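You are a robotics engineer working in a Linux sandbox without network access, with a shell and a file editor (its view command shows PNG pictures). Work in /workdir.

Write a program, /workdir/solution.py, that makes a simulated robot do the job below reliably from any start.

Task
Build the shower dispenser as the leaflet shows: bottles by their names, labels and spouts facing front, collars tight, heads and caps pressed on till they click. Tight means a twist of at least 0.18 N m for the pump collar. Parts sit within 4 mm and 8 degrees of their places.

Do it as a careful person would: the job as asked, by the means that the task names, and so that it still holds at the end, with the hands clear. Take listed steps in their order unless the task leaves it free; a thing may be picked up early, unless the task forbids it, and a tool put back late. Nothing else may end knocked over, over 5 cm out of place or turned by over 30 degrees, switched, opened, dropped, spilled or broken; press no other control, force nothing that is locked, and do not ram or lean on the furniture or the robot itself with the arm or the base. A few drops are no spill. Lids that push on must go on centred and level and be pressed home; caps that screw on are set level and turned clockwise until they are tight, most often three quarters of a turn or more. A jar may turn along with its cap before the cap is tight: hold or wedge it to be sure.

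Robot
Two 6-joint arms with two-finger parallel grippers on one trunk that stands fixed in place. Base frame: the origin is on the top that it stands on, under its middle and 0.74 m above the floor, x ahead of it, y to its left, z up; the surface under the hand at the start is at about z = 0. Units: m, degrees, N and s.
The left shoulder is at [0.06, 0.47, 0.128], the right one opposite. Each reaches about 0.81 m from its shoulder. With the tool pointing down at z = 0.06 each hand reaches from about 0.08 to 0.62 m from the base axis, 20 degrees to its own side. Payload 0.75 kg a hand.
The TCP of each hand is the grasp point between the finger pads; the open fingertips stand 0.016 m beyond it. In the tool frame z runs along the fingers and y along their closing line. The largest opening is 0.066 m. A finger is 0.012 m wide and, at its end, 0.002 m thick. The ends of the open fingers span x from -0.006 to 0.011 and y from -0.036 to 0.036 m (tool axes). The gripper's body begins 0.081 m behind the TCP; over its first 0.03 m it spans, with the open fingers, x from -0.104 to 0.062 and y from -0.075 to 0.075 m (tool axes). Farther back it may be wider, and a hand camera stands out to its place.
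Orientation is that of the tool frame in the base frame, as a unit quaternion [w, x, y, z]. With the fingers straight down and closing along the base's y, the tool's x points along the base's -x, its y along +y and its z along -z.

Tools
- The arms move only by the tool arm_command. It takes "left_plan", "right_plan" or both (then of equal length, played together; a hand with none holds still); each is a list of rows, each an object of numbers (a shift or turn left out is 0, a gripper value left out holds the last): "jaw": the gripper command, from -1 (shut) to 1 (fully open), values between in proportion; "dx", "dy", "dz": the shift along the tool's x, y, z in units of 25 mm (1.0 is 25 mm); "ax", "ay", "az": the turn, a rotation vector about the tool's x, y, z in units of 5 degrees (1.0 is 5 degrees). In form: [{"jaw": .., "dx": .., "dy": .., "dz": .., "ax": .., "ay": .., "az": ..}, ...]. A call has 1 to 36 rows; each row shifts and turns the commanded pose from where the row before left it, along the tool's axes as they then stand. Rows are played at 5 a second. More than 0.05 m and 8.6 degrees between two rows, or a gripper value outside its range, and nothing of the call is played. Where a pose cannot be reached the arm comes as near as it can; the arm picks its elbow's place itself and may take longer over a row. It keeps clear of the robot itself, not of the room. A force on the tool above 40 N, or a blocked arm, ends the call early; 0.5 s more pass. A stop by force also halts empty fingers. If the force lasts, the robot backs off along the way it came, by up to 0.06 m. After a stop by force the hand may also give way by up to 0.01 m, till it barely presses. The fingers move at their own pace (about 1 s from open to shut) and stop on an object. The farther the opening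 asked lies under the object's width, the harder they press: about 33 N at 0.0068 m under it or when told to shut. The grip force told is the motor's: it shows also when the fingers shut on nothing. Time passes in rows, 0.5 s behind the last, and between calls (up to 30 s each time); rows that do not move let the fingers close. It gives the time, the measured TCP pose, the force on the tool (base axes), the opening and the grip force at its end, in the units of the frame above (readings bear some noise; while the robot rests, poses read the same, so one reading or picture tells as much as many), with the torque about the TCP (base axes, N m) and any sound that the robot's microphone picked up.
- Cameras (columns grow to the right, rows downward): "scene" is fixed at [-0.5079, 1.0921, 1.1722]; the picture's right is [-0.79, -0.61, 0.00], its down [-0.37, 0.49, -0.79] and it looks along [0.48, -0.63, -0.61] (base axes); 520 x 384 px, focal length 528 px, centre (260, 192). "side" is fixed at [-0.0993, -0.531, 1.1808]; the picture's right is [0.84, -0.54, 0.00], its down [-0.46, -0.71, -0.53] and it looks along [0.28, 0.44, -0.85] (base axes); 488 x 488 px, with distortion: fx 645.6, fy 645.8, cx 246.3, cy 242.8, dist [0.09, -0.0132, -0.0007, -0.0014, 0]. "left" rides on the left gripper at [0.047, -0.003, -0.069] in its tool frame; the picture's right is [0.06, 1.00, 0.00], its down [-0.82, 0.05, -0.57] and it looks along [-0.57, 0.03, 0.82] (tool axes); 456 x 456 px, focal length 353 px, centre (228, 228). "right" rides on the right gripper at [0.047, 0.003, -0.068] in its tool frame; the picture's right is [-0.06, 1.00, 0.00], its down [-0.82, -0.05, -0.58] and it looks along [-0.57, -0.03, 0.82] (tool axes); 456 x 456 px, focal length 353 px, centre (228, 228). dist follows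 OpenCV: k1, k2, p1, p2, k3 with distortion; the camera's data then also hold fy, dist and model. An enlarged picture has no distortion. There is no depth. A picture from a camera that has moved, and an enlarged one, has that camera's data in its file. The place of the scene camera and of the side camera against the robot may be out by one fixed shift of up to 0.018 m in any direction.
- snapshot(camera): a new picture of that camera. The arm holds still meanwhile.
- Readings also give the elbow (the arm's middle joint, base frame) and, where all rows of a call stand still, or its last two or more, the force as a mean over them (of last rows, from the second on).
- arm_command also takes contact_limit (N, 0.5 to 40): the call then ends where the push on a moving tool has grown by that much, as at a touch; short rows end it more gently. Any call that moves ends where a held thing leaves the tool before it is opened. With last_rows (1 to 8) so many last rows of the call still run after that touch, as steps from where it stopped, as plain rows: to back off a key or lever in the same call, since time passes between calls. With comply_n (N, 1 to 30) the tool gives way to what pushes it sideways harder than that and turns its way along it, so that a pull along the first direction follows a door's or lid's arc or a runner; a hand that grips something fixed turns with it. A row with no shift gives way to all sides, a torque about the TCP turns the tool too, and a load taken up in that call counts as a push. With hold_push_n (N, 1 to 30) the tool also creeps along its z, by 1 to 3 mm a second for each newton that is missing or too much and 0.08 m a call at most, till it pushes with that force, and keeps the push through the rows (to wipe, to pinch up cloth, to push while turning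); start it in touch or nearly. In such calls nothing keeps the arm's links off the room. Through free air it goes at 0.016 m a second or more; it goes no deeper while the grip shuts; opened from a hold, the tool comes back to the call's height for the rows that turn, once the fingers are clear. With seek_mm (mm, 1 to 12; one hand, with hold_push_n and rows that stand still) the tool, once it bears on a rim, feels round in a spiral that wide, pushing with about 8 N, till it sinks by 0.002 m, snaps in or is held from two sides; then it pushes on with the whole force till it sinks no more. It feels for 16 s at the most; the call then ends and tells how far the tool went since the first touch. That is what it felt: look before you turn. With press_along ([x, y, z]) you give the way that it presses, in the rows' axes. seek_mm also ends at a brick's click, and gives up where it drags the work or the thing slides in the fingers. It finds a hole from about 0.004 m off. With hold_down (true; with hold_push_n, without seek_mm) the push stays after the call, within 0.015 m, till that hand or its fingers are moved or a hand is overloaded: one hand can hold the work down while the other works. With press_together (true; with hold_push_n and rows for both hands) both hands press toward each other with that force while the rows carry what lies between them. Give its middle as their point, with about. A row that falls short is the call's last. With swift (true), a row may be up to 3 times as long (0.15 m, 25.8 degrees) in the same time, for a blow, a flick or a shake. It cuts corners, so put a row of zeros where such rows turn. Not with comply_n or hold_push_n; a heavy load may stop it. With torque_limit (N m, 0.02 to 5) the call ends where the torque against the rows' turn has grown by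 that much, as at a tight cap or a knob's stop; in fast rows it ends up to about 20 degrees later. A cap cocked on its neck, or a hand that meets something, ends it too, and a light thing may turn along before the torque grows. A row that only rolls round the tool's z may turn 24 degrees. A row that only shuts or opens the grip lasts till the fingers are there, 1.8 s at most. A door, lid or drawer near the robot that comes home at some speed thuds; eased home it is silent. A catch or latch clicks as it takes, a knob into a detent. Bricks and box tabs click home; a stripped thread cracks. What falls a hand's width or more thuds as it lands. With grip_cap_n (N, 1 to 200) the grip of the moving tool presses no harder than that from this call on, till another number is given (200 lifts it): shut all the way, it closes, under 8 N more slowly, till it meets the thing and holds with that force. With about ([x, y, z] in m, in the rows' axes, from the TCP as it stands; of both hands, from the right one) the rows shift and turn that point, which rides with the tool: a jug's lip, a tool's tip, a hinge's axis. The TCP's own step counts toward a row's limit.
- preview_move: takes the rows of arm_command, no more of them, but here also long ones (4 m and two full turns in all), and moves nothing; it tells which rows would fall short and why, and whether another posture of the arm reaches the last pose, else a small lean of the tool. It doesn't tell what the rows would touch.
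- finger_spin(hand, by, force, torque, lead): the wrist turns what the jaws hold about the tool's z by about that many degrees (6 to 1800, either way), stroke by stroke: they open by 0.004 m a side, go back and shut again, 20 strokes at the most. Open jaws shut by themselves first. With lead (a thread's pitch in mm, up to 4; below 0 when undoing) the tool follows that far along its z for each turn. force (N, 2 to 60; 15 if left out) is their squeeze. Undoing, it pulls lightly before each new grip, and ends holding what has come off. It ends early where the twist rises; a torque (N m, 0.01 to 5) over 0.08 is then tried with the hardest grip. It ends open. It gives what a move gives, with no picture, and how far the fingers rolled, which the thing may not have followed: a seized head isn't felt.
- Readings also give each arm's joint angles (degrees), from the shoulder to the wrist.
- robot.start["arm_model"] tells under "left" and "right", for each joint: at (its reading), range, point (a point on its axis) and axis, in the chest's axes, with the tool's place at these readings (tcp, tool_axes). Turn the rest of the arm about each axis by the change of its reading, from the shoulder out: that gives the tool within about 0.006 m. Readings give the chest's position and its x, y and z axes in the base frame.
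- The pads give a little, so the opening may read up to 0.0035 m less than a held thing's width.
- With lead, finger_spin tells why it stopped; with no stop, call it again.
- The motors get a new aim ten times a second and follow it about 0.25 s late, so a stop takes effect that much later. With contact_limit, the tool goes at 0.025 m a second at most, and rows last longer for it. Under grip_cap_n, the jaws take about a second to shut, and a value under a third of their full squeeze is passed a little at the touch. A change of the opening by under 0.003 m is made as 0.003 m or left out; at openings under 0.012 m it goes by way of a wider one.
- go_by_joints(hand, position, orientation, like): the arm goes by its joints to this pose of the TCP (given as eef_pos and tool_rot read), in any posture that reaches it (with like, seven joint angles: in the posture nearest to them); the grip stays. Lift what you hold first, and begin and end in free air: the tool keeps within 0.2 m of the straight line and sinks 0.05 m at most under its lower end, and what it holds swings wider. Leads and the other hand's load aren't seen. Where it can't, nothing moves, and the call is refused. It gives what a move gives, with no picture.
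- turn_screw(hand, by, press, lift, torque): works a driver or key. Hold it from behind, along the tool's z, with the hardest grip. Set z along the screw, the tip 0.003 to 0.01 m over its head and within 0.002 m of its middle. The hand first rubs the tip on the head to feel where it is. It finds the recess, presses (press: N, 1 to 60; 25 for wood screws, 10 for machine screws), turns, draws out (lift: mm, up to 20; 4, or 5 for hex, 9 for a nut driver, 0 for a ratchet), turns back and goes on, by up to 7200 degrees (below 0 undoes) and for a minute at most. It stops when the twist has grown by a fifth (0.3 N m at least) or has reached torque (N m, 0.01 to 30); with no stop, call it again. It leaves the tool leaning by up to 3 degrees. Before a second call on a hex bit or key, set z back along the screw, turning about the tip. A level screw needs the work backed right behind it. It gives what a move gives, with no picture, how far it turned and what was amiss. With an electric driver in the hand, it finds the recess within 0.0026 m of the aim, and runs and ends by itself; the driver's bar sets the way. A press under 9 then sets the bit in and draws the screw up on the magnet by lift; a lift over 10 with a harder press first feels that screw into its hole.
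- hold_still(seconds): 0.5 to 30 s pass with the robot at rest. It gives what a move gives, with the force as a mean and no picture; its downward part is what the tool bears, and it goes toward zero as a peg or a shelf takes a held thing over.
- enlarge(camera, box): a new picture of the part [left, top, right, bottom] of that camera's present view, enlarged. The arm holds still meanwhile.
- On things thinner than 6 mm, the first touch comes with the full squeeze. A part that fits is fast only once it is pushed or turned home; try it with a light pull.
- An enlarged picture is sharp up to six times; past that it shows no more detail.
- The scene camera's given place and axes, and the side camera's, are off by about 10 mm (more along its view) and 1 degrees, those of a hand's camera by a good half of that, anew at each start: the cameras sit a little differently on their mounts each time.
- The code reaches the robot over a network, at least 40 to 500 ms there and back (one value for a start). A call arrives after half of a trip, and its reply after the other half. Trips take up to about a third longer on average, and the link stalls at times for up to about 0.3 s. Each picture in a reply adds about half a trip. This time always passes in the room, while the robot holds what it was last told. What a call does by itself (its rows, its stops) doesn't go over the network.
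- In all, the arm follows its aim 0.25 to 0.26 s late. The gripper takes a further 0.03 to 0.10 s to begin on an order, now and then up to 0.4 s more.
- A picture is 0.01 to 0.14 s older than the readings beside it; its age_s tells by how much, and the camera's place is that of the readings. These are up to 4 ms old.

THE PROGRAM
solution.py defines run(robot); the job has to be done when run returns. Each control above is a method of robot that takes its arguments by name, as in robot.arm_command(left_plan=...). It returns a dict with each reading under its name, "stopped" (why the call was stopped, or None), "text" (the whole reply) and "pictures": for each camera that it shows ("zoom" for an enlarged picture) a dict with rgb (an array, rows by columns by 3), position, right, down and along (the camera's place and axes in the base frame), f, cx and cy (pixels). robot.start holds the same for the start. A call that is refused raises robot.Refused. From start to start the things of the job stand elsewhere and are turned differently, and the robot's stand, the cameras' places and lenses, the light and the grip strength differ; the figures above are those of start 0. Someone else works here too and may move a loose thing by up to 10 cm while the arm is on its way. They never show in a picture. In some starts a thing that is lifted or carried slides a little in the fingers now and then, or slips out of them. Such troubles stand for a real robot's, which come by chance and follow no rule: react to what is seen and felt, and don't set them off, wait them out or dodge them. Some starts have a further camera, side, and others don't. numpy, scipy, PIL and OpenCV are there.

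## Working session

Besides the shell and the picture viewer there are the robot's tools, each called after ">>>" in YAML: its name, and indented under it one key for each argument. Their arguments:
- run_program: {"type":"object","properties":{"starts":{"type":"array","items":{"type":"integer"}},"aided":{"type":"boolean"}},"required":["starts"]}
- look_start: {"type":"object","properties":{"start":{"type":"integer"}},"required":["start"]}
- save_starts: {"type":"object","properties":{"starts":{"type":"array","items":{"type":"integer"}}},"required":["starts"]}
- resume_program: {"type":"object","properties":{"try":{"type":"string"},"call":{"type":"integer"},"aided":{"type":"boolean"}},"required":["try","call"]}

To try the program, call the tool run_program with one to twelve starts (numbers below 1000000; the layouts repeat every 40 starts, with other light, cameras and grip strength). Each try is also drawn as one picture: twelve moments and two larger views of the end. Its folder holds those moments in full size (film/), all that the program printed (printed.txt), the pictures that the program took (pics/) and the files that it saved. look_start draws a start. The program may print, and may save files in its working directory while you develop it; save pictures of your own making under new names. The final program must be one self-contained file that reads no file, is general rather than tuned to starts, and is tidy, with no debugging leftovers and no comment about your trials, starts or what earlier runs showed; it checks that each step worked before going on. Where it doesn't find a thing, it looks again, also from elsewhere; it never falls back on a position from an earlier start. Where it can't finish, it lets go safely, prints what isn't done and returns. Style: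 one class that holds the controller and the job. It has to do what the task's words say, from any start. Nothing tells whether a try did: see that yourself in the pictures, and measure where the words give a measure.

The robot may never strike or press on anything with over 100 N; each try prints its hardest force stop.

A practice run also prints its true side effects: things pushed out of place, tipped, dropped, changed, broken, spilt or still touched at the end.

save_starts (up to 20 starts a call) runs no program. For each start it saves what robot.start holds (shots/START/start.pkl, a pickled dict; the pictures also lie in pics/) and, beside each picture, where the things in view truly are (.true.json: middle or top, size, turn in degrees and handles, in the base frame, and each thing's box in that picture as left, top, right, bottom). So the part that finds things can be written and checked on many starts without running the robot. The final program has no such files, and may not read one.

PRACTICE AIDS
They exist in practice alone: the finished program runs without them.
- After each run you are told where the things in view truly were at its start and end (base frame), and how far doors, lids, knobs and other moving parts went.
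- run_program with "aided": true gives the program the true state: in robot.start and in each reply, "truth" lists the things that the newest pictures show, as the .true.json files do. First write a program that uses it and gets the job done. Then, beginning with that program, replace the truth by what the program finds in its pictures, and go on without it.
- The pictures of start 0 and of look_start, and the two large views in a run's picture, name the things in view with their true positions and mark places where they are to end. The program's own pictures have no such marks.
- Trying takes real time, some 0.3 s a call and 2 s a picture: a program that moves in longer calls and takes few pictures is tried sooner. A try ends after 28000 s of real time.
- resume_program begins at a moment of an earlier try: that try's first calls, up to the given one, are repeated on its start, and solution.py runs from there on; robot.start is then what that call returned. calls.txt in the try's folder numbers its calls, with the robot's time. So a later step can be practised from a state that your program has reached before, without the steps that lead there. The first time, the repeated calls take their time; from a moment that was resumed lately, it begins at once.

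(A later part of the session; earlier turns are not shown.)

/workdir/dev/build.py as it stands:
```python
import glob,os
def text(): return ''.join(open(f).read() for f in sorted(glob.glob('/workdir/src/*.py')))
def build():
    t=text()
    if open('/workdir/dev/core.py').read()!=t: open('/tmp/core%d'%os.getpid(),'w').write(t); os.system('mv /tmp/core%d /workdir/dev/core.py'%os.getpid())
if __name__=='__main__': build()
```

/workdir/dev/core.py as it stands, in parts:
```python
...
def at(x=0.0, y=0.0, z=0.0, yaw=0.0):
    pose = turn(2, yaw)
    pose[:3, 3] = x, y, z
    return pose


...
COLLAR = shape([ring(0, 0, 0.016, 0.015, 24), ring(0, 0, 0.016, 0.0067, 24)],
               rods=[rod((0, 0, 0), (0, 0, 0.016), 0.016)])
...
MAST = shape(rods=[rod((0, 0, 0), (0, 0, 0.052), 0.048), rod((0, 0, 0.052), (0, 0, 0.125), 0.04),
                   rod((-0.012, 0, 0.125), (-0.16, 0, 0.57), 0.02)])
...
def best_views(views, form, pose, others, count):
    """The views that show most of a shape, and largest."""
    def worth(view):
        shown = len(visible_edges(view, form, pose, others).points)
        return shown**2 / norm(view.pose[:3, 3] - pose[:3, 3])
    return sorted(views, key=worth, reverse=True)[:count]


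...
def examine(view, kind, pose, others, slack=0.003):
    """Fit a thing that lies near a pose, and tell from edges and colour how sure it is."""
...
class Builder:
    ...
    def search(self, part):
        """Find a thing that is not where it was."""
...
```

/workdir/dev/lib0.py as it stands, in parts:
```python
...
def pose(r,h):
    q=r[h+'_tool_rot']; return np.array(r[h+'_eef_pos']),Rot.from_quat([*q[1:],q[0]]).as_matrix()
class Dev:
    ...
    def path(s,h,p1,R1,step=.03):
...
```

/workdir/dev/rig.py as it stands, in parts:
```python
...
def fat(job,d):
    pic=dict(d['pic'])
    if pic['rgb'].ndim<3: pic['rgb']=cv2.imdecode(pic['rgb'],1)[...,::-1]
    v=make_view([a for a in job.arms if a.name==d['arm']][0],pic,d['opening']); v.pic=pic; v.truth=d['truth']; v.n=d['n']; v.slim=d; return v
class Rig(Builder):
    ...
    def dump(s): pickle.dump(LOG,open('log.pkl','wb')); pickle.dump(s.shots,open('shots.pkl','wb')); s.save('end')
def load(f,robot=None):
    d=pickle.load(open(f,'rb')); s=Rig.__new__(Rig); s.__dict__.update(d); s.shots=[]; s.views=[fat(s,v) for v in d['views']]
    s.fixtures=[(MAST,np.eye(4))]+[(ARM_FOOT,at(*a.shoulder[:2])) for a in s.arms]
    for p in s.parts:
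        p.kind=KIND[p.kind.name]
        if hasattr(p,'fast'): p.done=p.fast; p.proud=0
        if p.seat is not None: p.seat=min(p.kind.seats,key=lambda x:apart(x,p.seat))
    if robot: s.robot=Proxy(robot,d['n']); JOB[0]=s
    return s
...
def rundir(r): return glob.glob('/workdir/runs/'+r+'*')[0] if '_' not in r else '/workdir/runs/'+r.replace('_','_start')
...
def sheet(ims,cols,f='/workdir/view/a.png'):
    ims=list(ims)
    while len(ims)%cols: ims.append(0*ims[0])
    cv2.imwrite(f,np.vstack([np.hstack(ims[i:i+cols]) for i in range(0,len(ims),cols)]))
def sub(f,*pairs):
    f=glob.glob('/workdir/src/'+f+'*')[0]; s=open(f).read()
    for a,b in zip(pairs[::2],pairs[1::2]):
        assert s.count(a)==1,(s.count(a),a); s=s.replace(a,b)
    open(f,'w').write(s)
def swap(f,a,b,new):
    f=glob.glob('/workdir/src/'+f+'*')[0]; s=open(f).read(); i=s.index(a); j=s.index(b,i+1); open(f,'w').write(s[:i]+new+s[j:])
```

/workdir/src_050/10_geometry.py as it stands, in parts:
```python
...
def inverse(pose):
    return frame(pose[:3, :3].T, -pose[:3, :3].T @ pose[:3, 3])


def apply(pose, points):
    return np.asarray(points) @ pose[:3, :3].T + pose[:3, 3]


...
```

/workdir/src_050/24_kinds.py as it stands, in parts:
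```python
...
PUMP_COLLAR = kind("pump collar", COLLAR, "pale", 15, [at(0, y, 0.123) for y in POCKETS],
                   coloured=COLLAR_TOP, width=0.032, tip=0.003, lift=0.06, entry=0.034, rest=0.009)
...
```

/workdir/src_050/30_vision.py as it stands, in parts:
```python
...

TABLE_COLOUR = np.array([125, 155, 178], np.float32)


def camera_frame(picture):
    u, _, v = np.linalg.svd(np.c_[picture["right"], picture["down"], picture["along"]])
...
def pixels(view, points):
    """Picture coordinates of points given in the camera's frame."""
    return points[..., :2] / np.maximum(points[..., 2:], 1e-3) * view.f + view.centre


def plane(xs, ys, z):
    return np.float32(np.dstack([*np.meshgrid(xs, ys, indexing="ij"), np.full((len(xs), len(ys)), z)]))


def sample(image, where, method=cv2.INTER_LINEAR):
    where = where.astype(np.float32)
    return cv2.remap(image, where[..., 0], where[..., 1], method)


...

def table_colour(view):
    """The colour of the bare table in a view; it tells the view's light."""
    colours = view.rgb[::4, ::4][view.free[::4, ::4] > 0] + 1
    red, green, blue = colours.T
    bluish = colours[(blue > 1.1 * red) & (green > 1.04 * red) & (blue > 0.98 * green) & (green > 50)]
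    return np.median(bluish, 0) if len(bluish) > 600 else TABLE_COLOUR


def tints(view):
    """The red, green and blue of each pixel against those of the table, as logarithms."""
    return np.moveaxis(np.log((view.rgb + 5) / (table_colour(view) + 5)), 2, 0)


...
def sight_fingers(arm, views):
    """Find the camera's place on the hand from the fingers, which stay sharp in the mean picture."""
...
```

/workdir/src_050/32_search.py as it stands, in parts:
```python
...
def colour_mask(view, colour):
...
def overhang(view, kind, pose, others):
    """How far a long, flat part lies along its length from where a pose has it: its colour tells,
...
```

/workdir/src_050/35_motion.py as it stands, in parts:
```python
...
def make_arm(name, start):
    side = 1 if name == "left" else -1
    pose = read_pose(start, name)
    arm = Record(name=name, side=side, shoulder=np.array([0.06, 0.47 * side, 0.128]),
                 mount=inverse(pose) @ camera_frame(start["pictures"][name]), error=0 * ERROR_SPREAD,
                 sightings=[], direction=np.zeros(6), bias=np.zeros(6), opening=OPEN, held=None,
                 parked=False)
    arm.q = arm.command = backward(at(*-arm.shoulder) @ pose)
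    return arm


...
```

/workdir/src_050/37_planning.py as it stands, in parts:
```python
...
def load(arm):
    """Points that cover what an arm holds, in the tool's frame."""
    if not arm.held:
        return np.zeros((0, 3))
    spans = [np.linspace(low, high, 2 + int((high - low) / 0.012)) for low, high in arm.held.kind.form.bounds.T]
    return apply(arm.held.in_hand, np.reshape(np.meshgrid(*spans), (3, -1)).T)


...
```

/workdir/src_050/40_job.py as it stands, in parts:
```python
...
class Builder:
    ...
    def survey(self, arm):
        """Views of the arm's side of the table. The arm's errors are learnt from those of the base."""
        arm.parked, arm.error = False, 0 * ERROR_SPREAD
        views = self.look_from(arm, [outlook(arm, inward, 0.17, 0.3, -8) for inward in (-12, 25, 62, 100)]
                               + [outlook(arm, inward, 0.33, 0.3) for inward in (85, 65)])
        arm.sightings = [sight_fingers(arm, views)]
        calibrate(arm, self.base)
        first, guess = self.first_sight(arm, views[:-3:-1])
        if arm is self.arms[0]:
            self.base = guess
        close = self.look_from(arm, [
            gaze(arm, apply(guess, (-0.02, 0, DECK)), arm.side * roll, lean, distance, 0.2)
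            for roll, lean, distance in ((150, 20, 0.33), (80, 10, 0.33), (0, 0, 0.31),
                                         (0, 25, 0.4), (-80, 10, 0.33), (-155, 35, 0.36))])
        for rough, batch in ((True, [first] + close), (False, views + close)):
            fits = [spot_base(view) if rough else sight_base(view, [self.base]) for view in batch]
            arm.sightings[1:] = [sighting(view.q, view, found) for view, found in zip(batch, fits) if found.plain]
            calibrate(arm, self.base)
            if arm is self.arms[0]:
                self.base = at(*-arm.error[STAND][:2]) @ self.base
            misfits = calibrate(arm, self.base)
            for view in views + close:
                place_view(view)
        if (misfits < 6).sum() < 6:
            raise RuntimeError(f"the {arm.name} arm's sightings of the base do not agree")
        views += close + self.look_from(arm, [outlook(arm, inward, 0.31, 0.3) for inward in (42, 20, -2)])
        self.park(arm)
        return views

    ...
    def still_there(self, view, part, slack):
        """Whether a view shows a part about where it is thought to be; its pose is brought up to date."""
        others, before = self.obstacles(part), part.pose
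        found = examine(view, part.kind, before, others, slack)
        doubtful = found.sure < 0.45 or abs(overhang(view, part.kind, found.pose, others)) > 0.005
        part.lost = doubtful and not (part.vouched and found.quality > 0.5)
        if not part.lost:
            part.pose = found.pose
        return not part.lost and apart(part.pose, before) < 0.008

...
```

```bash
cd /workdir/dev && cat sv.py; grep -E "^#(7[3-5][0-9]|9[3-4][0-9]|10[67][0-9]) " ../runs/050_start125/log.txt | cut -c1-150; grep stock ../runs/050_start125/log.txt | cut -c1-700; python3 - <<'E'
import pickle
S=pickle.load(open('/workdir/runs/050_start125/shots.pkl','rb'))
print([s['n'] for s in S if 730<s['n']<960])
E
```

```text
"""sv.py RUN(e.g. 030_4) cols size call|a-b|-N ... : marked shots by call number"""
from rig import *
run=rundir(sys.argv[1]); j=load(run+'/end.ck'); D=pickle.load(open(run+'/shots.pkl','rb')); ims=[]; S=[]
for a in sys.argv[4:]:
    if a[0]=='-': S+=D[int(a):]
    else: r=[int(x) for x in a.split('-')]; S+=[d for d in D if r[0]<=d['n']<=r[-1]]
for d in S:
    v=fat(j,d); z=int(sys.argv[3])/v.rgb.shape[0]; im=draw(v,None,None,z,gamma=.8)
    for k,(form,rel) in enumerate(d.get('marks',[])):
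        if not os.environ.get('RAW'): draw(v,form,v.pose@rel,z,im,[(0,255,0),(255,0,255),(0,255,255)][k%3])
    cv2.putText(im,'#%d'%d['n'],(4,14),0,.5,(0,0,255),1); ims.append(im)
sheet(ims,int(sys.argv[2]))
#730    stroke w0.0304 -153:0.07 -105:0.07 -57:0.11 -9:0.03 39:0.03 62:0.01S 64:0.06 65:0.32 67:0.36 w0.0304 True
#733 INSTALL pump collar 0.00 t1194
#738  plan right 210 20 0.58 [ 53  17 113 -20  60 124] 
#742    still_there examine [-0.4  0.3 -0.2  0.   0.   0. ] q0.98 n48 c0.02
#742  SEARCH pump collar
#939  found (0.324 -0.231 -0.000 y-0 t0)
#941  plan right 30 -20 0.58 [ 54  17 112 -20  60 -55] 
#945    still_there examine [-0.4  0.5  0.1  0.  -0.   0. ] q0.82 n48 c0.01
#947    still_there examine [ 0.1 -0.1  0.   0.  -0.   0. ] q0.95 n48 c-0.05
#1060    stroke w0.0309 -153:0.05 -105:0.07 -57:0.06 -9:0.05 39:0.04 61:-0.01S 62:0.09 63:0.34 65:0.44 w0.0306 True
#1063 INSTALL pump collar -0.07 t1773
#1068  plan right 45 0 0.00 [  37    4  130    1   46 -100] 
#1072    still_there examine [-0.8 -0.2  0.2  0.  -0.  -0. ] q0.66 n48 c0.01
#1072  SEARCH pump collar
#1079  found (0.304 -0.295 0.000 y-0 t0)
#75 stock eaflet(0.569 -0.014 0.000 y0 t28) p rack(0.441 -0.145 -0.000 y29 t0) pump(0.466 -0.189 0.011 y29 t0) pump(0.441 -0.145 0.011 y29 t0) pump(0.416 -0.102 0.011 y29 t0) bottle(0.438 0.191 -0.000 y-71 t0) bottle(0.551 0.260 -0.000 y162 t0) bottle(0.412 0.335 0.001 y-86 t0) ck bar(0.210 0.441 0.000 y16 t0) p grid(0.136 0.237 -0.000 y104 t0) collar(0.305 -0.295 -0.000 y0 t0) collar(0.324 -0.231 0.000 y-0 t0) collar(0.287 -0.121 0.000 y-0 t0) p head(0.167 -0.273 0.000 y-7 t0) p head(0.195 -0.087 -0.000 y24 t0) p head(0.195 -0.165 0.000 y31 t0) ck cap(0.131 0.157 -0.000 y0 t0) ck cap(0.179 0.042 -0.000 y0 t0)
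[742, 745, 747, 749, 755, 757, 759, 761, 763, 765, 767, 769, 771, 777, 779, 781, 783, 785, 787, 789, 791, 793, 799, 801, 803, 806, 808, 810, 818, 820, 822, 828, 830, 832, 834, 836, 838, 840, 842, 844, 850, 852, 854, 856, 858, 860, 862, 864, 866, 872, 874, 876, 879, 881, 883, 891, 893, 895, 901, 903, 905, 907, 909, 911, 913, 915, 917, 923, 925, 927, 929, 931, 933, 935, 937, 939, 945, 947, 952, 958]
```

```bash
cd /workdir/dev && cat > mk.py <<'E'
"""mk.py RUN_S colour calls : views beside their colour masks"""
from rig import *
run=rundir(sys.argv[1]); j=load(run+'/end.ck'); D={d['n']:d for d in pickle.load(open(run+'/shots.pkl','rb'))}; ims=[]
for n in sys.argv[3:]:
    v=fat(j,D[int(n)]); im=v.pic['rgb'][...,::-1].copy(); m=colour_mask(v,sys.argv[2])>0; b=im.copy(); b[m]=b[m]//2+np.uint8([0,0,127])
    cv2.putText(im,'#%s %s'%(n,table_colour(v).round()),(4,14),0,.5,(0,0,255),1); ims+=[cv2.resize(x,(400,400)) for x in (im,b)]
sheet(ims,4)
E
python3 mk.py 050_125 pale 742 745 747 749 945 1072
```

```text
(no output)
```

View /workdir/view/a.png

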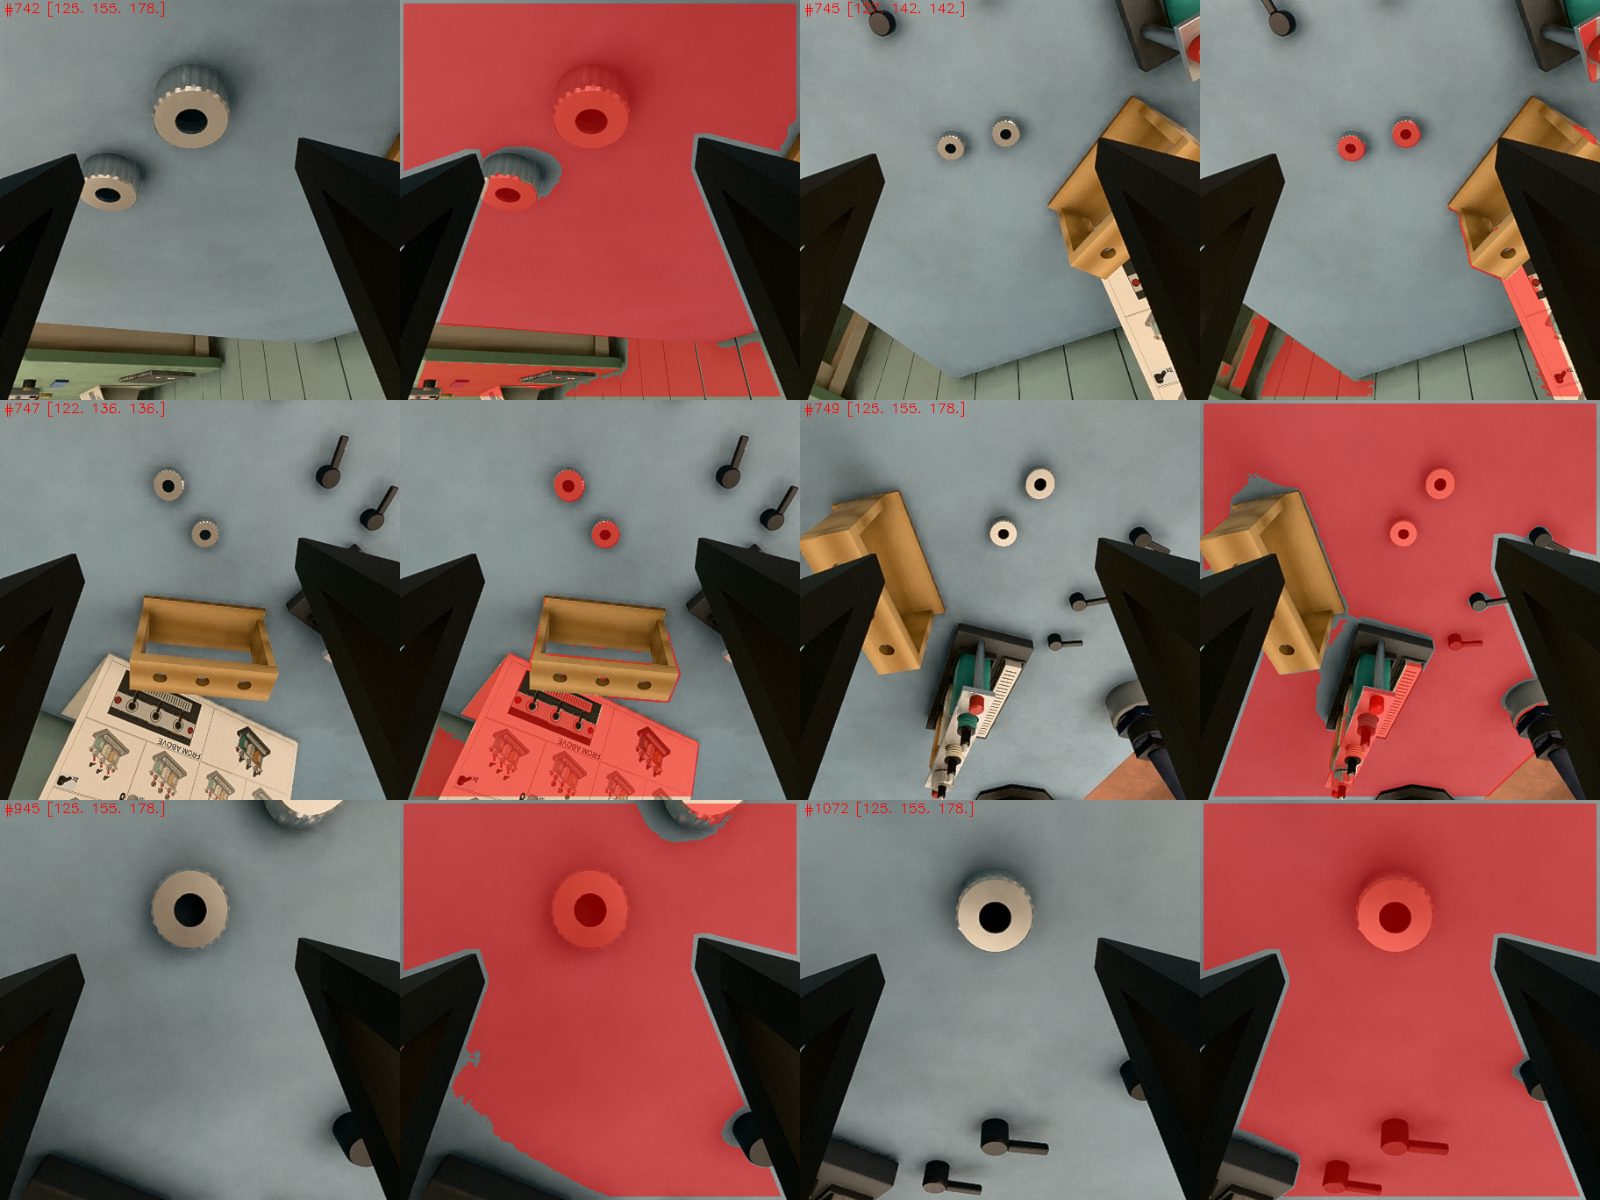

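```bash
cd /workdir/dev && cat > tc.py <<'E'
from rig import *
R={}
for d in sorted(glob.glob('/workdir/runs/04[38]_start*')+glob.glob('/workdir/runs/050_start*')):
    j=load(d+'/end.ck'); S=pickle.load(open(d+'/shots.pkl','rb'))
    for a in j.arms:
        V=[s for s in S if s['arm']==a.name]; out=[]
        for k,s in enumerate(V[:6]+V[6::3]):
            v=fat(j,s); P=plane(np.arange(0,.55,.006),np.arange(-.5,.6,.006),0); c=apply(inverse(v.pose),P); w=pixels(v,c)
            ok=(sample(v.free,w,cv2.INTER_NEAREST)>0)&(c[...,2]>.02)
            if k<6: out.append(sample(v.rgb,w)[ok])
            else:
                C=v.rgb[::4,::4][v.free[::4,::4]>0]+1; out.append(C[::3].astype(np.float16))
        ref=np.median(np.vstack(out[:6]),0); R[d.split('/')[-1],a.name]=(ref,out[6:])
        print(d.split('start')[1],a.name[0],ref.round(),'R-B %.2f G-B %.2f'%(np.log(ref[0]/ref[2]),np.log(ref[1]/ref[2])),end=' | ' if a.name=='left' else '\n',flush=True)
pickle.dump(R,open('ck/tc.pkl','wb'))
E
timeout 570 python3 tc.py
```

```text
44 l [ 91. 117. 133.] R-B -0.38 G-B -0.13 | 44 r [116. 140. 155.] R-B -0.29 G-B -0.10
48 l [121. 142. 155.] R-B -0.24 G-B -0.08 | 48 r [136. 153. 163.] R-B -0.19 G-B -0.07
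49 l [108. 122. 123.] R-B -0.13 G-B -0.01 | 49 r [109. 119. 121.] R-B -0.11 G-B -0.01
50 l [105. 133. 153.] R-B -0.38 G-B -0.14 | 50 r [126. 152. 170.] R-B -0.30 G-B -0.11
52 l [116. 133. 143.] R-B -0.21 G-B -0.07 | 52 r [127. 146. 158.] R-B -0.22 G-B -0.08
53 l [109. 127. 141.] R-B -0.25 G-B -0.10 | 53 r [147. 160. 175.] R-B -0.17 G-B -0.09
55 l [113. 128. 138.] R-B -0.20 G-B -0.07 | 55 r [123. 140. 150.] R-B -0.20 G-B -0.07
56 l [100. 107. 113.] R-B -0.12 G-B -0.05 | 56 r [129. 148. 164.] R-B -0.24 G-B -0.11
57 l [145. 164. 174.] R-B -0.18 G-B -0.06 | 57 r [114. 137. 150.] R-B -0.27 G-B -0.09
58 l [110. 128. 139.] R-B -0.23 G-B -0.09 | 58 r [119. 129. 134.] R-B -0.12 G-B -0.04
59 l [105. 128. 143.] R-B -0.32 G-B -0.11 | 59 r [108. 126. 138.] R-B -0.24 G-B -0.09
60 l [132. 157. 170.] R-B -0.25 G-B -0.08 | 60 r [134. 161. 175.] R-B -0.26 G-B -0.08
61 l [122. 133. 138.] R-B -0.12 G-B -0.04 | 61 r [125. 138. 146.] R-B -0.15 G-B -0.05
62 l [ 97. 122. 139.] R-B -0.36 G-B -0.13 | 62 r [127. 147. 158.] R-B -0.21 G-B -0.07
63 l [138. 152. 164.] R-B -0.18 G-B -0.08 | 63 r [139. 151. 161.] R-B -0.15 G-B -0.07
65 l [115. 132. 147.] R-B -0.25 G-B -0.10 | 65 r [139. 156. 171.] R-B -0.21 G-B -0.09
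66 l [121. 138. 148.] R-B -0.20 G-B -0.07 | 66 r [146. 154. 158.] R-B -0.08 G-B -0.03
67 l [125. 143. 150.] R-B -0.18 G-B -0.04 | 67 r [121. 138. 144.] R-B -0.17 G-B -0.04
84 l [102. 116. 122.] R-B -0.17 G-B -0.05 | 84 r [153. 168. 173.] R-B -0.12 G-B -0.03
98 l [133. 150. 156.] R-B -0.16 G-B -0.04 | 98 r [151. 165. 169.] R-B -0.12 G-B -0.03
117 l [125. 152. 172.] R-B -0.32 G-B -0.12 | 117 r [139. 166. 182.] R-B -0.27 G-B -0.10
119 l [109. 125. 140.] R-B -0.25 G-B -0.11 | 119 r [139. 155. 169.] R-B -0.19 G-B -0.09
120 l [101. 118. 127.] R-B -0.22 G-B -0.08 | 120 r [128. 152. 152.] R-B -0.18 G-B -0.01
121 l [116. 136. 157.] R-B -0.30 G-B -0.14 | 121 r [107. 133. 155.] R-B -0.37 G-B -0.15
122 l [115. 135. 151.] R-B -0.27 G-B -0.11 | 122 r [123. 142. 160.] R-B -0.26 G-B -0.12
123 l [116. 139. 155.] R-B -0.29 G-B -0.11 | 123 r [113. 136. 149.] R-B -0.27 G-B -0.09
125 l [131. 149. 149.] R-B -0.13 G-B 0.00 | 125 r [132. 142. 140.] R-B -0.06 G-B 0.01
126 l [ 86. 108. 120.] R-B -0.34 G-B -0.11 | 126 r [138. 160. 174.] R-B -0.23 G-B -0.09
70 l [126. 155. 175.] R-B -0.33 G-B -0.12 | 70 r [170. 200. 229.] R-B -0.30 G-B -0.13
73 l [161. 179. 178.] R-B -0.10 G-B 0.00 | 73 r [125. 147. 151.] R-B -0.18 G-B -0.03
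```

```bash
cd /workdir/dev && cat > tc2.py <<'E'
import pickle,numpy as np
R=pickle.load(open('ck/tc.pkl','rb'))
def old(C):
    r,g,b=C.T; m=C[(b>1.1*r)&(g>1.04*r)&(b>.98*g)&(g>50)]; return np.median(m,0) if len(m)>200 else None
def new(C,ref,hi):
    r,g,b=np.log(C/ref).T; m=C[(r-b<hi)&(r-g>-.25)&(g-b<.08)&(g>-1)]; return np.median(m,0) if len(m)>200 else None
def rb(c): return np.log(c[0]/c[2])
for hi in (.08,.12,.16):
    D=[];W=[];f=[0,0,0]
    for k,(ref,V) in R.items():
        for C in V:
            C=np.float32(C); o,n=old(C),new(C,ref,hi); f[0]+=o is None; f[1]+=n is None; f[2]+=1
            if n is not None: W.append(rb(n)-rb(ref))
            if o is not None and n is not None and rb(ref)<-.2: D.append([rb(n)-rb(o),np.log(n[1]/o[1])])
    print(hi,f,'cast',np.percentile(W,[1,10,50,90,99]).round(2),'vs old',np.percentile(D,[1,10,50,90,99],axis=0).T.round(2).tolist())
E
python3 tc2.py
```

```text
0.08 [23, 9, 1737] cast [-0.08 -0.05 -0.02  0.01  0.03] vs old [[-0.06, -0.01, -0.0, 0.0, 0.01], [-0.02, -0.0, 0.0, 0.01, 0.05]]
0.12 [23, 9, 1737] cast [-0.08 -0.05 -0.02  0.01  0.03] vs old [[-0.06, -0.01, -0.0, 0.0, 0.01], [-0.03, -0.0, 0.0, 0.01, 0.04]]
0.16 [23, 9, 1737] cast [-0.08 -0.05 -0.02  0.01  0.03] vs old [[-0.06, -0.01, 0.0, 0.0, 0.01], [-0.03, -0.0, 0.0, 0.01, 0.04]]
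```

```bash
cd /workdir/dev && python3 - <<'E'
from rig import *
sub('30','''TABLE_COLOUR = np.array([125, 155, 178], np.float32)


''','''
''')
swap('30','def table_colour(view):','def tints(view):','''def usual_colour(views):
    """The colour that most of the table has in some views."""
    table, colours = plane(np.arange(0, 0.55, 0.006), np.arange(-0.5, 0.6, 0.006), 0), []
    for view in views:
        where = pixels(view, apply(inverse(view.pose), table))
        colours.append(sample(view.rgb, where)[sample(view.free, where, cv2.INTER_NEAREST) > 0])
    return np.median(np.vstack(colours), 0)


def table_colour(view):
    """The colour of the bare table in a view; it tells the view's light."""
    colours = view.rgb[::4, ::4][view.free[::4, ::4] > 0] + 1
    red, green, blue = np.log(colours / view.arm.table).T
    alike = colours[(red - blue < 0.12) & (red - green > -0.25) & (green - blue < 0.08) & (green > -1)]
    return np.median(alike, 0) if len(alike) > 600 else view.arm.table


''')
sub('40','''        arm.sightings = [sight_fingers(arm, views)]
''','''        arm.table, arm.sightings = usual_colour(views), [sight_fingers(arm, views)]
''','''        doubtful = found.sure < 0.45 or abs(overhang(view, part.kind, found.pose, others)) > 0.005
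''','''        doubtful = (found.sure < 0.45 and found.quality < 0.85
                    or abs(overhang(view, part.kind, found.pose, others)) > 0.005)
''')
sub('35','''                 parked=False)''','''                 parked=False, table=None)''')
s=open('rig.py').read()
s=s.replace("""    s.fixtures=[(MAST""","""    for a in s.arms:
        if not hasattr(a,'table'): a.table=core.usual_colour([fat(s,v) for v in [v for v in pickle.load(open(os.path.dirname(f)+'/cal.ck','rb'))['views'] if v['arm']==a.name][:6]])
    s.fixtures=[(MAST""")
open('rig.py','w').write(s)
E
python3 lint.py; sed -n 1,8p ../src/30_vision.py; (timeout 570 python3 q6.py 050 > /tmp/q50.txt 2>&1 &  timeout 570 python3 q6.py 048 > /tmp/q48.txt 2>&1; wait); cat /tmp/q50.txt /tmp/q48.txt | cut -c1-150
```

```text
unused globals []
unknown attrs [] unused methods []
unused locals spot {'score'}
unused locals tool {'self'}
lines 2024 long []

# ------------------------------------------------------------------ vision


def camera_frame(picture):
    u, _, v = np.linalg.svd(np.c_[picture["right"], picture["down"], picture["along"]])
    return frame(u @ v, picture["position"])

050_start117 0.84 0.92 0.94 0.97 0.98 0.87 0.91 0.77 0.93 0.97 [] 17s 
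050_start119 0.92 0.90 0.95 0.93 0.99 0.93 0.81 0.90 0.86 0.99 [] 16s 
050_start120 0.87 0.92 0.97 0.99 0.98 0.93 0.96 0.91 0.93 0.99 [] 16s 
050_start121 0.88 0.95 0.97 0.85 0.92 0.93 0.94 0.77 0.82 0.91 [] 17s 
050_start122 0.87 0.93 0.87 0.86 0.93 0.81 0.98 0.76 0.76 0.82 [] 17s 
050_start123 0.78 0.90 0.93 0.96 0.95 0.78 0.95 0.85 0.87 0.98 [] 18s 
050_start125 0.92 0.90 0.97 0.90 0.91 0.95 0.96 0.85 0.94 0.98 [] 17s 
050_start126 0.92 0.95 0.83 0.96 0.99 0.97 0.99 0.75 0.75 0.79 [] 18s 
050_start70 0.86 0.93 0.83 0.90 0.84 0.97 0.77 0.84 0.81 0.84 [] 17s 
050_start73 0.93 0.85 0.97 0.95 0.93 0.97 0.74 0.74 0.72 0.97 [] 17s 
048_start59 0.86 0.91 0.89 0.86 0.95 0.91 0.93 0.80 0.80 0.82 [] 17s 
048_start60 0.84 0.88 0.95 0.95 0.99 0.91 0.92 0.90 0.89 0.99 [] 16s 
048_start61 0.90 0.84 0.93 0.90 0.99 0.94 0.88 0.74 0.86 0.99 [] 16s 
048_start62 0.95 0.86 0.95 0.85 0.99 0.89 0.99 0.77 0.81 0.86 [] 17s 
048_start63 0.95 0.91 0.91 0.87 0.99 0.91 0.91 0.88 0.95 0.96 [] 18s 
048_start65 0.88 0.91 0.98 0.98 0.99 0.89 0.92 0.89 0.87 0.99 [] 17s 
048_start66 0.85 0.92 0.94 0.93 0.98 0.85 0.96 0.83 0.92 0.98 [] 17s 
048_start67 0.89 0.93 0.93 0.95 0.86 0.93 0.97 0.50 0.89 0.97 ['pump collar LOST'] 24s scan
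048_start84 0.93 0.88 0.96 0.94 0.98 0.91 0.92 0.77 0.79 0.96 [] 17s 
048_start98 0.94 0.89 0.81 0.78 0.88 0.92 0.93 0.84 0.83 0.92 [] 17s 
```

```bash
cd /workdir/dev && sed -i '0,/^\n/s///' ../src/30_vision.py && tail -3 ../src/24_kinds.py | cat -A | cut -c1-60 | tail -2; grep -n -B3 -A3 "\- vision" core.py | cut -c1-80; python3 - <<'E'
import glob,re
for d in sorted(glob.glob('/workdir/runs/04[38]_start*')+glob.glob('/workdir/runs/050_start*')):
    k=''
    for l in open(d+'/log.txt'):
        if 'INSTALL' in l: k=' '.join(l.split()[2:4])
        m=re.search(r'still_there.* q([\d.]+) n(\d+) c([-\d.]+)',l)
        if m and float(m[3])<.65 and float(m[1])>.5: print(d[-12:],k,l.split()[0],m[1],m[3])
E
cat > q8.py <<'E'
from rig import *
j=load(rundir('048_67')+'/cal.ck'); P=at(.265,-.347); ims=[]
for v in best_views(j.views,COLLAR,P,[],4):
    r=examine(v,PUMP_COLLAR,P,[]); print(v.n,r.pose[:2,3],'q%.2f n%d c%.2f'%(r.quality,r.count,r.cover))
    c=pixels(v,apply(inverse(v.pose),[.265,-.347,.01])); im=v.pic['rgb'][...,::-1].copy(); m=colour_mask(v,'pale')>0; b=im.copy(); b[m]=b[m]//2+np.uint8([0,0,127])
    ims+=[cv2.resize(cv2.getRectSubPix(x,(100,100),tuple(map(float,c))),(300,300),interpolation=cv2.INTER_CUBIC) for x in (im,b)]
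sheet(ims,4)
E
python3 q8.py
```

```text
                     coloured=LEAFLET_FRONT)$
STEPS = [DRIP_GRID, *BOTTLES[::-1], LOCK_BAR, LOCK_CAP, SOAP
422-                     coloured=LEAFLET_FRONT)
423-STEPS = [DRIP_GRID, *BOTTLES[::-1], LOCK_BAR, LOCK_CAP, SOAP_PUMP, PUMP_COLL
424-
425:# ------------------------------------------------------------------ vision
426-
427-
428-def camera_frame(picture):
/043_start44 pump collar #736 0.93 0.61
/043_start49 pump head #976 0.70 0.31
/043_start49 pump head #987 0.91 0.38
/043_start49 pump head #989 0.89 0.19
/043_start57 pump collar #809 0.91 0.29
/048_start61 pump head #1006 0.90 0.60
/048_start61 pump head #1080 0.97 0.56
/048_start65 pump collar #613 0.65 0.64
/048_start65 pump head #1114 0.90 0.63
/048_start67 pump collar #865 0.99 0.06
/048_start84 pump collar #797 0.54 0.49
/048_start84 pump collar #799 0.73 0.62
050_start123 pump collar #862 0.91 0.45
050_start125 pump collar #742 0.98 0.02
050_start125 pump collar #945 0.82 0.01
050_start125 pump collar #947 0.95 -0.05
050_start125 pump collar #1072 0.66 0.01
050_start125 pump head #1219 0.92 0.63
050_start125 pump head #1284 0.90 0.64
050_start125 pump head #1359 0.97 0.56
43 [ 0.2668 -0.3491] q0.52 n48 c0.91
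45 [ 0.2667 -0.3488] q0.50 n48 c0.92
41 [ 0.2674 -0.3503] q0.54 n48 c0.91
24 [ 0.2667 -0.347 ] q0.54 n48 c0.83
```

View /workdir/view/a.png

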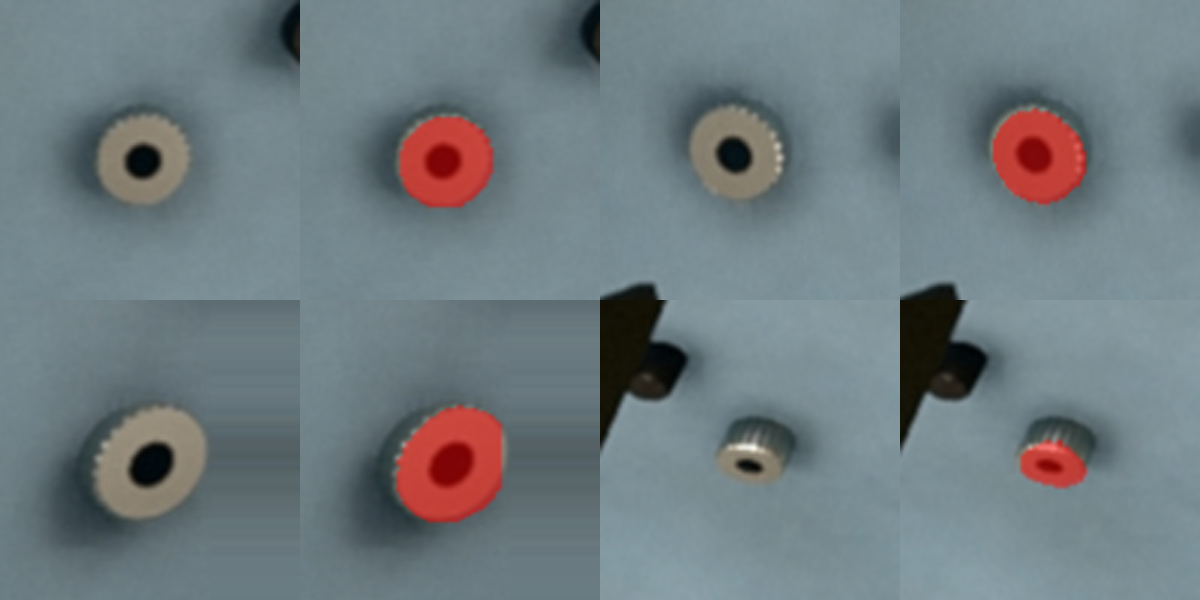

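```bash
cd /workdir/dev && python3 - <<'E'
s=open('../src/30_vision.py').read()
if not s.startswith('\n\n'): open('../src/30_vision.py','w').write('\n'+s)
E
cat > q8.py <<'E'
from rig import *
j=load(rundir('048_67')+'/cal.ck'); ims=[]
def pair(v,c,w,col):
    im=v.pic['rgb'][...,::-1].copy(); m=colour_mask(v,col)>0; b=im.copy(); b[m]=b[m]//2+np.uint8([0,0,127])
    print('   tint',np.array([cv2.getRectSubPix(np.float32(t),(w//3,w//3),tuple(map(float,c)))[[2,-3,w//6,w//6],[w//6,w//6,2,-3]] for t in tints(v)]).T.round(2).tolist())
    return [cv2.resize(cv2.getRectSubPix(x,(w,w),tuple(map(float,c))),(200,200),interpolation=cv2.INTER_CUBIC) for x in (im,b)]
for P in (at(.403,-.092),at(.287,-.151)):
  for v in best_views(j.views,COLLAR,P,[],4):
    r=examine(v,PUMP_COLLAR,P,[]); print(v.n,r.pose[:2,3],'q%.2f n%d c%.2f'%(r.quality,r.count,r.cover))
    ims+=pair(v,pixels(v,apply(inverse(v.pose)@r.pose,[0,0,.016])),80,'pale')
for run,n,col in (('048_67',865,'pale'),('043_57',809,'pale'),('050_123',862,'pale'),('050_125',742,'pale'),('043_49',976,'black'),('043_49',989,'black'),('048_61',1080,'black'),('050_125',1359,'black')):
    j=load(rundir(run)+'/end.ck'); d=[d for d in pickle.load(open(rundir(run)+'/shots.pkl','rb')) if d['n']==n][0]; v=fat(j,d)
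    ims+=pair(v,pixels(v,apply(d['marks'][0][1],[0,0,.016])),220,col)
sheet(ims,8)
E
python3 q8.py
```

```text
59 [ 0.4056 -0.0945] q0.50 n48 c0.87
   tint [[0.36000001430511475, 0.2199999988079071, 0.11999999731779099], [0.05000000074505806, -0.09000000357627869, -0.23999999463558197], [0.10000000149011612, -0.07999999821186066, -0.27000001072883606], [0.11999999731779099, -0.05999999865889549, -0.25]]
24 [ 0.4052 -0.0928] q0.52 n48 c0.32
   tint [[-0.17000000178813934, -0.23999999463558197, -0.3100000023841858], [-0.28999999165534973, -0.3400000035762787, -0.4000000059604645], [-0.0, -0.3199999928474426, -0.75], [-0.029999999329447746, -0.38999998569488525, -0.9300000071525574]]
65 [ 0.4053 -0.0949] q0.48 n48 c0.84
   tint [[0.11999999731779099, 0.009999999776482582, -0.07999999821186066], [0.1899999976158142, 0.019999999552965164, -0.11999999731779099], [0.2800000011920929, 0.05999999865889549, -0.12999999523162842], [0.2800000011920929, 0.07999999821186066, -0.09000000357627869]]
53 [ 0.3986 -0.0874] q0.53 n48 c0.24
   tint [[-0.7200000286102295, -0.6399999856948853, -0.6499999761581421], [-0.029999999329447746, -0.3199999928474426, -0.6399999856948853], [-0.6499999761581421, -0.5699999928474426, -0.5600000023841858], [-0.20000000298023224, -0.4699999988079071, -0.7400000095367432]]
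51 [ 0.2885 -0.1537] q0.48 n48 c0.91
   tint [[0.15000000596046448, -0.05999999865889549, -0.23999999463558197], [0.15000000596046448, -0.05000000074505806, -0.23999999463558197], [0.14000000059604645, -0.05999999865889549, -0.25999999046325684], [0.17000000178813934, -0.03999999910593033, -0.20999999344348907]]
65 [ 0.2901 -0.1543] q0.48 n48 c0.89
   tint [[0.4699999988079071, 0.25, 0.09000000357627869], [0.4000000059604645, 0.1899999976158142, 0.019999999552965164], [0.4000000059604645, 0.18000000715255737, 0.019999999552965164], [0.47999998927116394, 0.27000001072883606, 0.10000000149011612]]
49 [ 0.2802 -0.1568] q0.55 n48 c0.39
   tint [[-0.6899999976158142, -0.6200000047683716, -0.6399999856948853], [0.05000000074505806, -0.14000000059604645, -0.33000001311302185], [-1.5099999904632568, -1.6200000047683716, -1.8799999952316284], [-0.5899999737739563, -0.550000011920929, -0.5799999833106995]]
53 [ 0.2894 -0.1505] q0.57 n48 c0.83
   tint [[0.3100000023841858, 0.1899999976158142, 0.11999999731779099], [0.03999999910593033, -0.15000000596046448, -0.3100000023841858], [0.05999999865889549, -0.10999999940395355, -0.2800000011920929], [0.05000000074505806, -0.14000000059604645, -0.30000001192092896]]
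   tint [[-0.30000001192092896, -0.5299999713897705, -0.7799999713897705], [-0.20999999344348907, -0.4300000071525574, -0.6800000071525574], [-0.28999999165534973, -0.5199999809265137, -0.7699999809265137], [-0.15000000596046448, -0.3799999952316284, -0.5899999737739563]]
   tint [[-0.07999999821186066, -0.3100000023841858, -0.5], [-0.12999999523162842, -0.3499999940395355, -0.5699999928474426], [-0.15000000596046448, -0.3799999952316284, -0.5899999737739563], [-0.2800000011920929, -0.5099999904632568, -0.7200000286102295]]
   tint [[-0.25999999046325684, -0.49000000953674316, -0.7099999785423279], [-0.07999999821186066, -0.2800000011920929, -0.47999998927116394], [-0.1599999964237213, -0.38999998569488525, -0.6000000238418579], [-0.03999999910593033, -0.23999999463558197, -0.4399999976158142]]
   tint [[0.2199999988079071, 0.019999999552965164, -0.17000000178813934], [-0.14000000059604645, -0.12999999523162842, -0.11999999731779099], [0.25, 0.05000000074505806, -0.14000000059604645], [0.2199999988079071, 0.019999999552965164, -0.1599999964237213]]
   tint [[-2.490000009536743, -2.2699999809265137, -2.2699999809265137], [-0.1899999976158142, -0.1899999976158142, -0.1899999976158142], [-0.3499999940395355, -0.33000001311302185, -0.33000001311302185], [-0.5199999809265137, -0.4699999988079071, -0.4399999976158142]]
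   tint [[-2.7300000190734863, -2.5899999141693115, -3.049999952316284], [-1.8799999952316284, -2.259999990463257, -2.799999952316284], [-2.109999895095825, -1.8700000047683716, -1.940000057220459], [-2.0199999809265137, -1.8200000524520874, -1.899999976158142]]
   tint [[-2.4800000190734863, -2.700000047683716, -3.0299999713897705], [-0.6200000047683716, -0.6499999761581421, -0.6700000166893005], [-1.440000057220459, -1.7999999523162842, -2.1500000953674316], [-1.5499999523162842, -1.850000023841858, -2.200000047683716]]
   tint [[-3.0799999237060547, -2.309999942779541, -2.1700000762939453], [-1.1100000143051147, -1.3700000047683716, -1.6299999952316284], [-1.7599999904632568, -1.4900000095367432, -1.4800000190734863], [-1.8200000524520874, -1.6200000047683716, -1.5199999809265137]]
```

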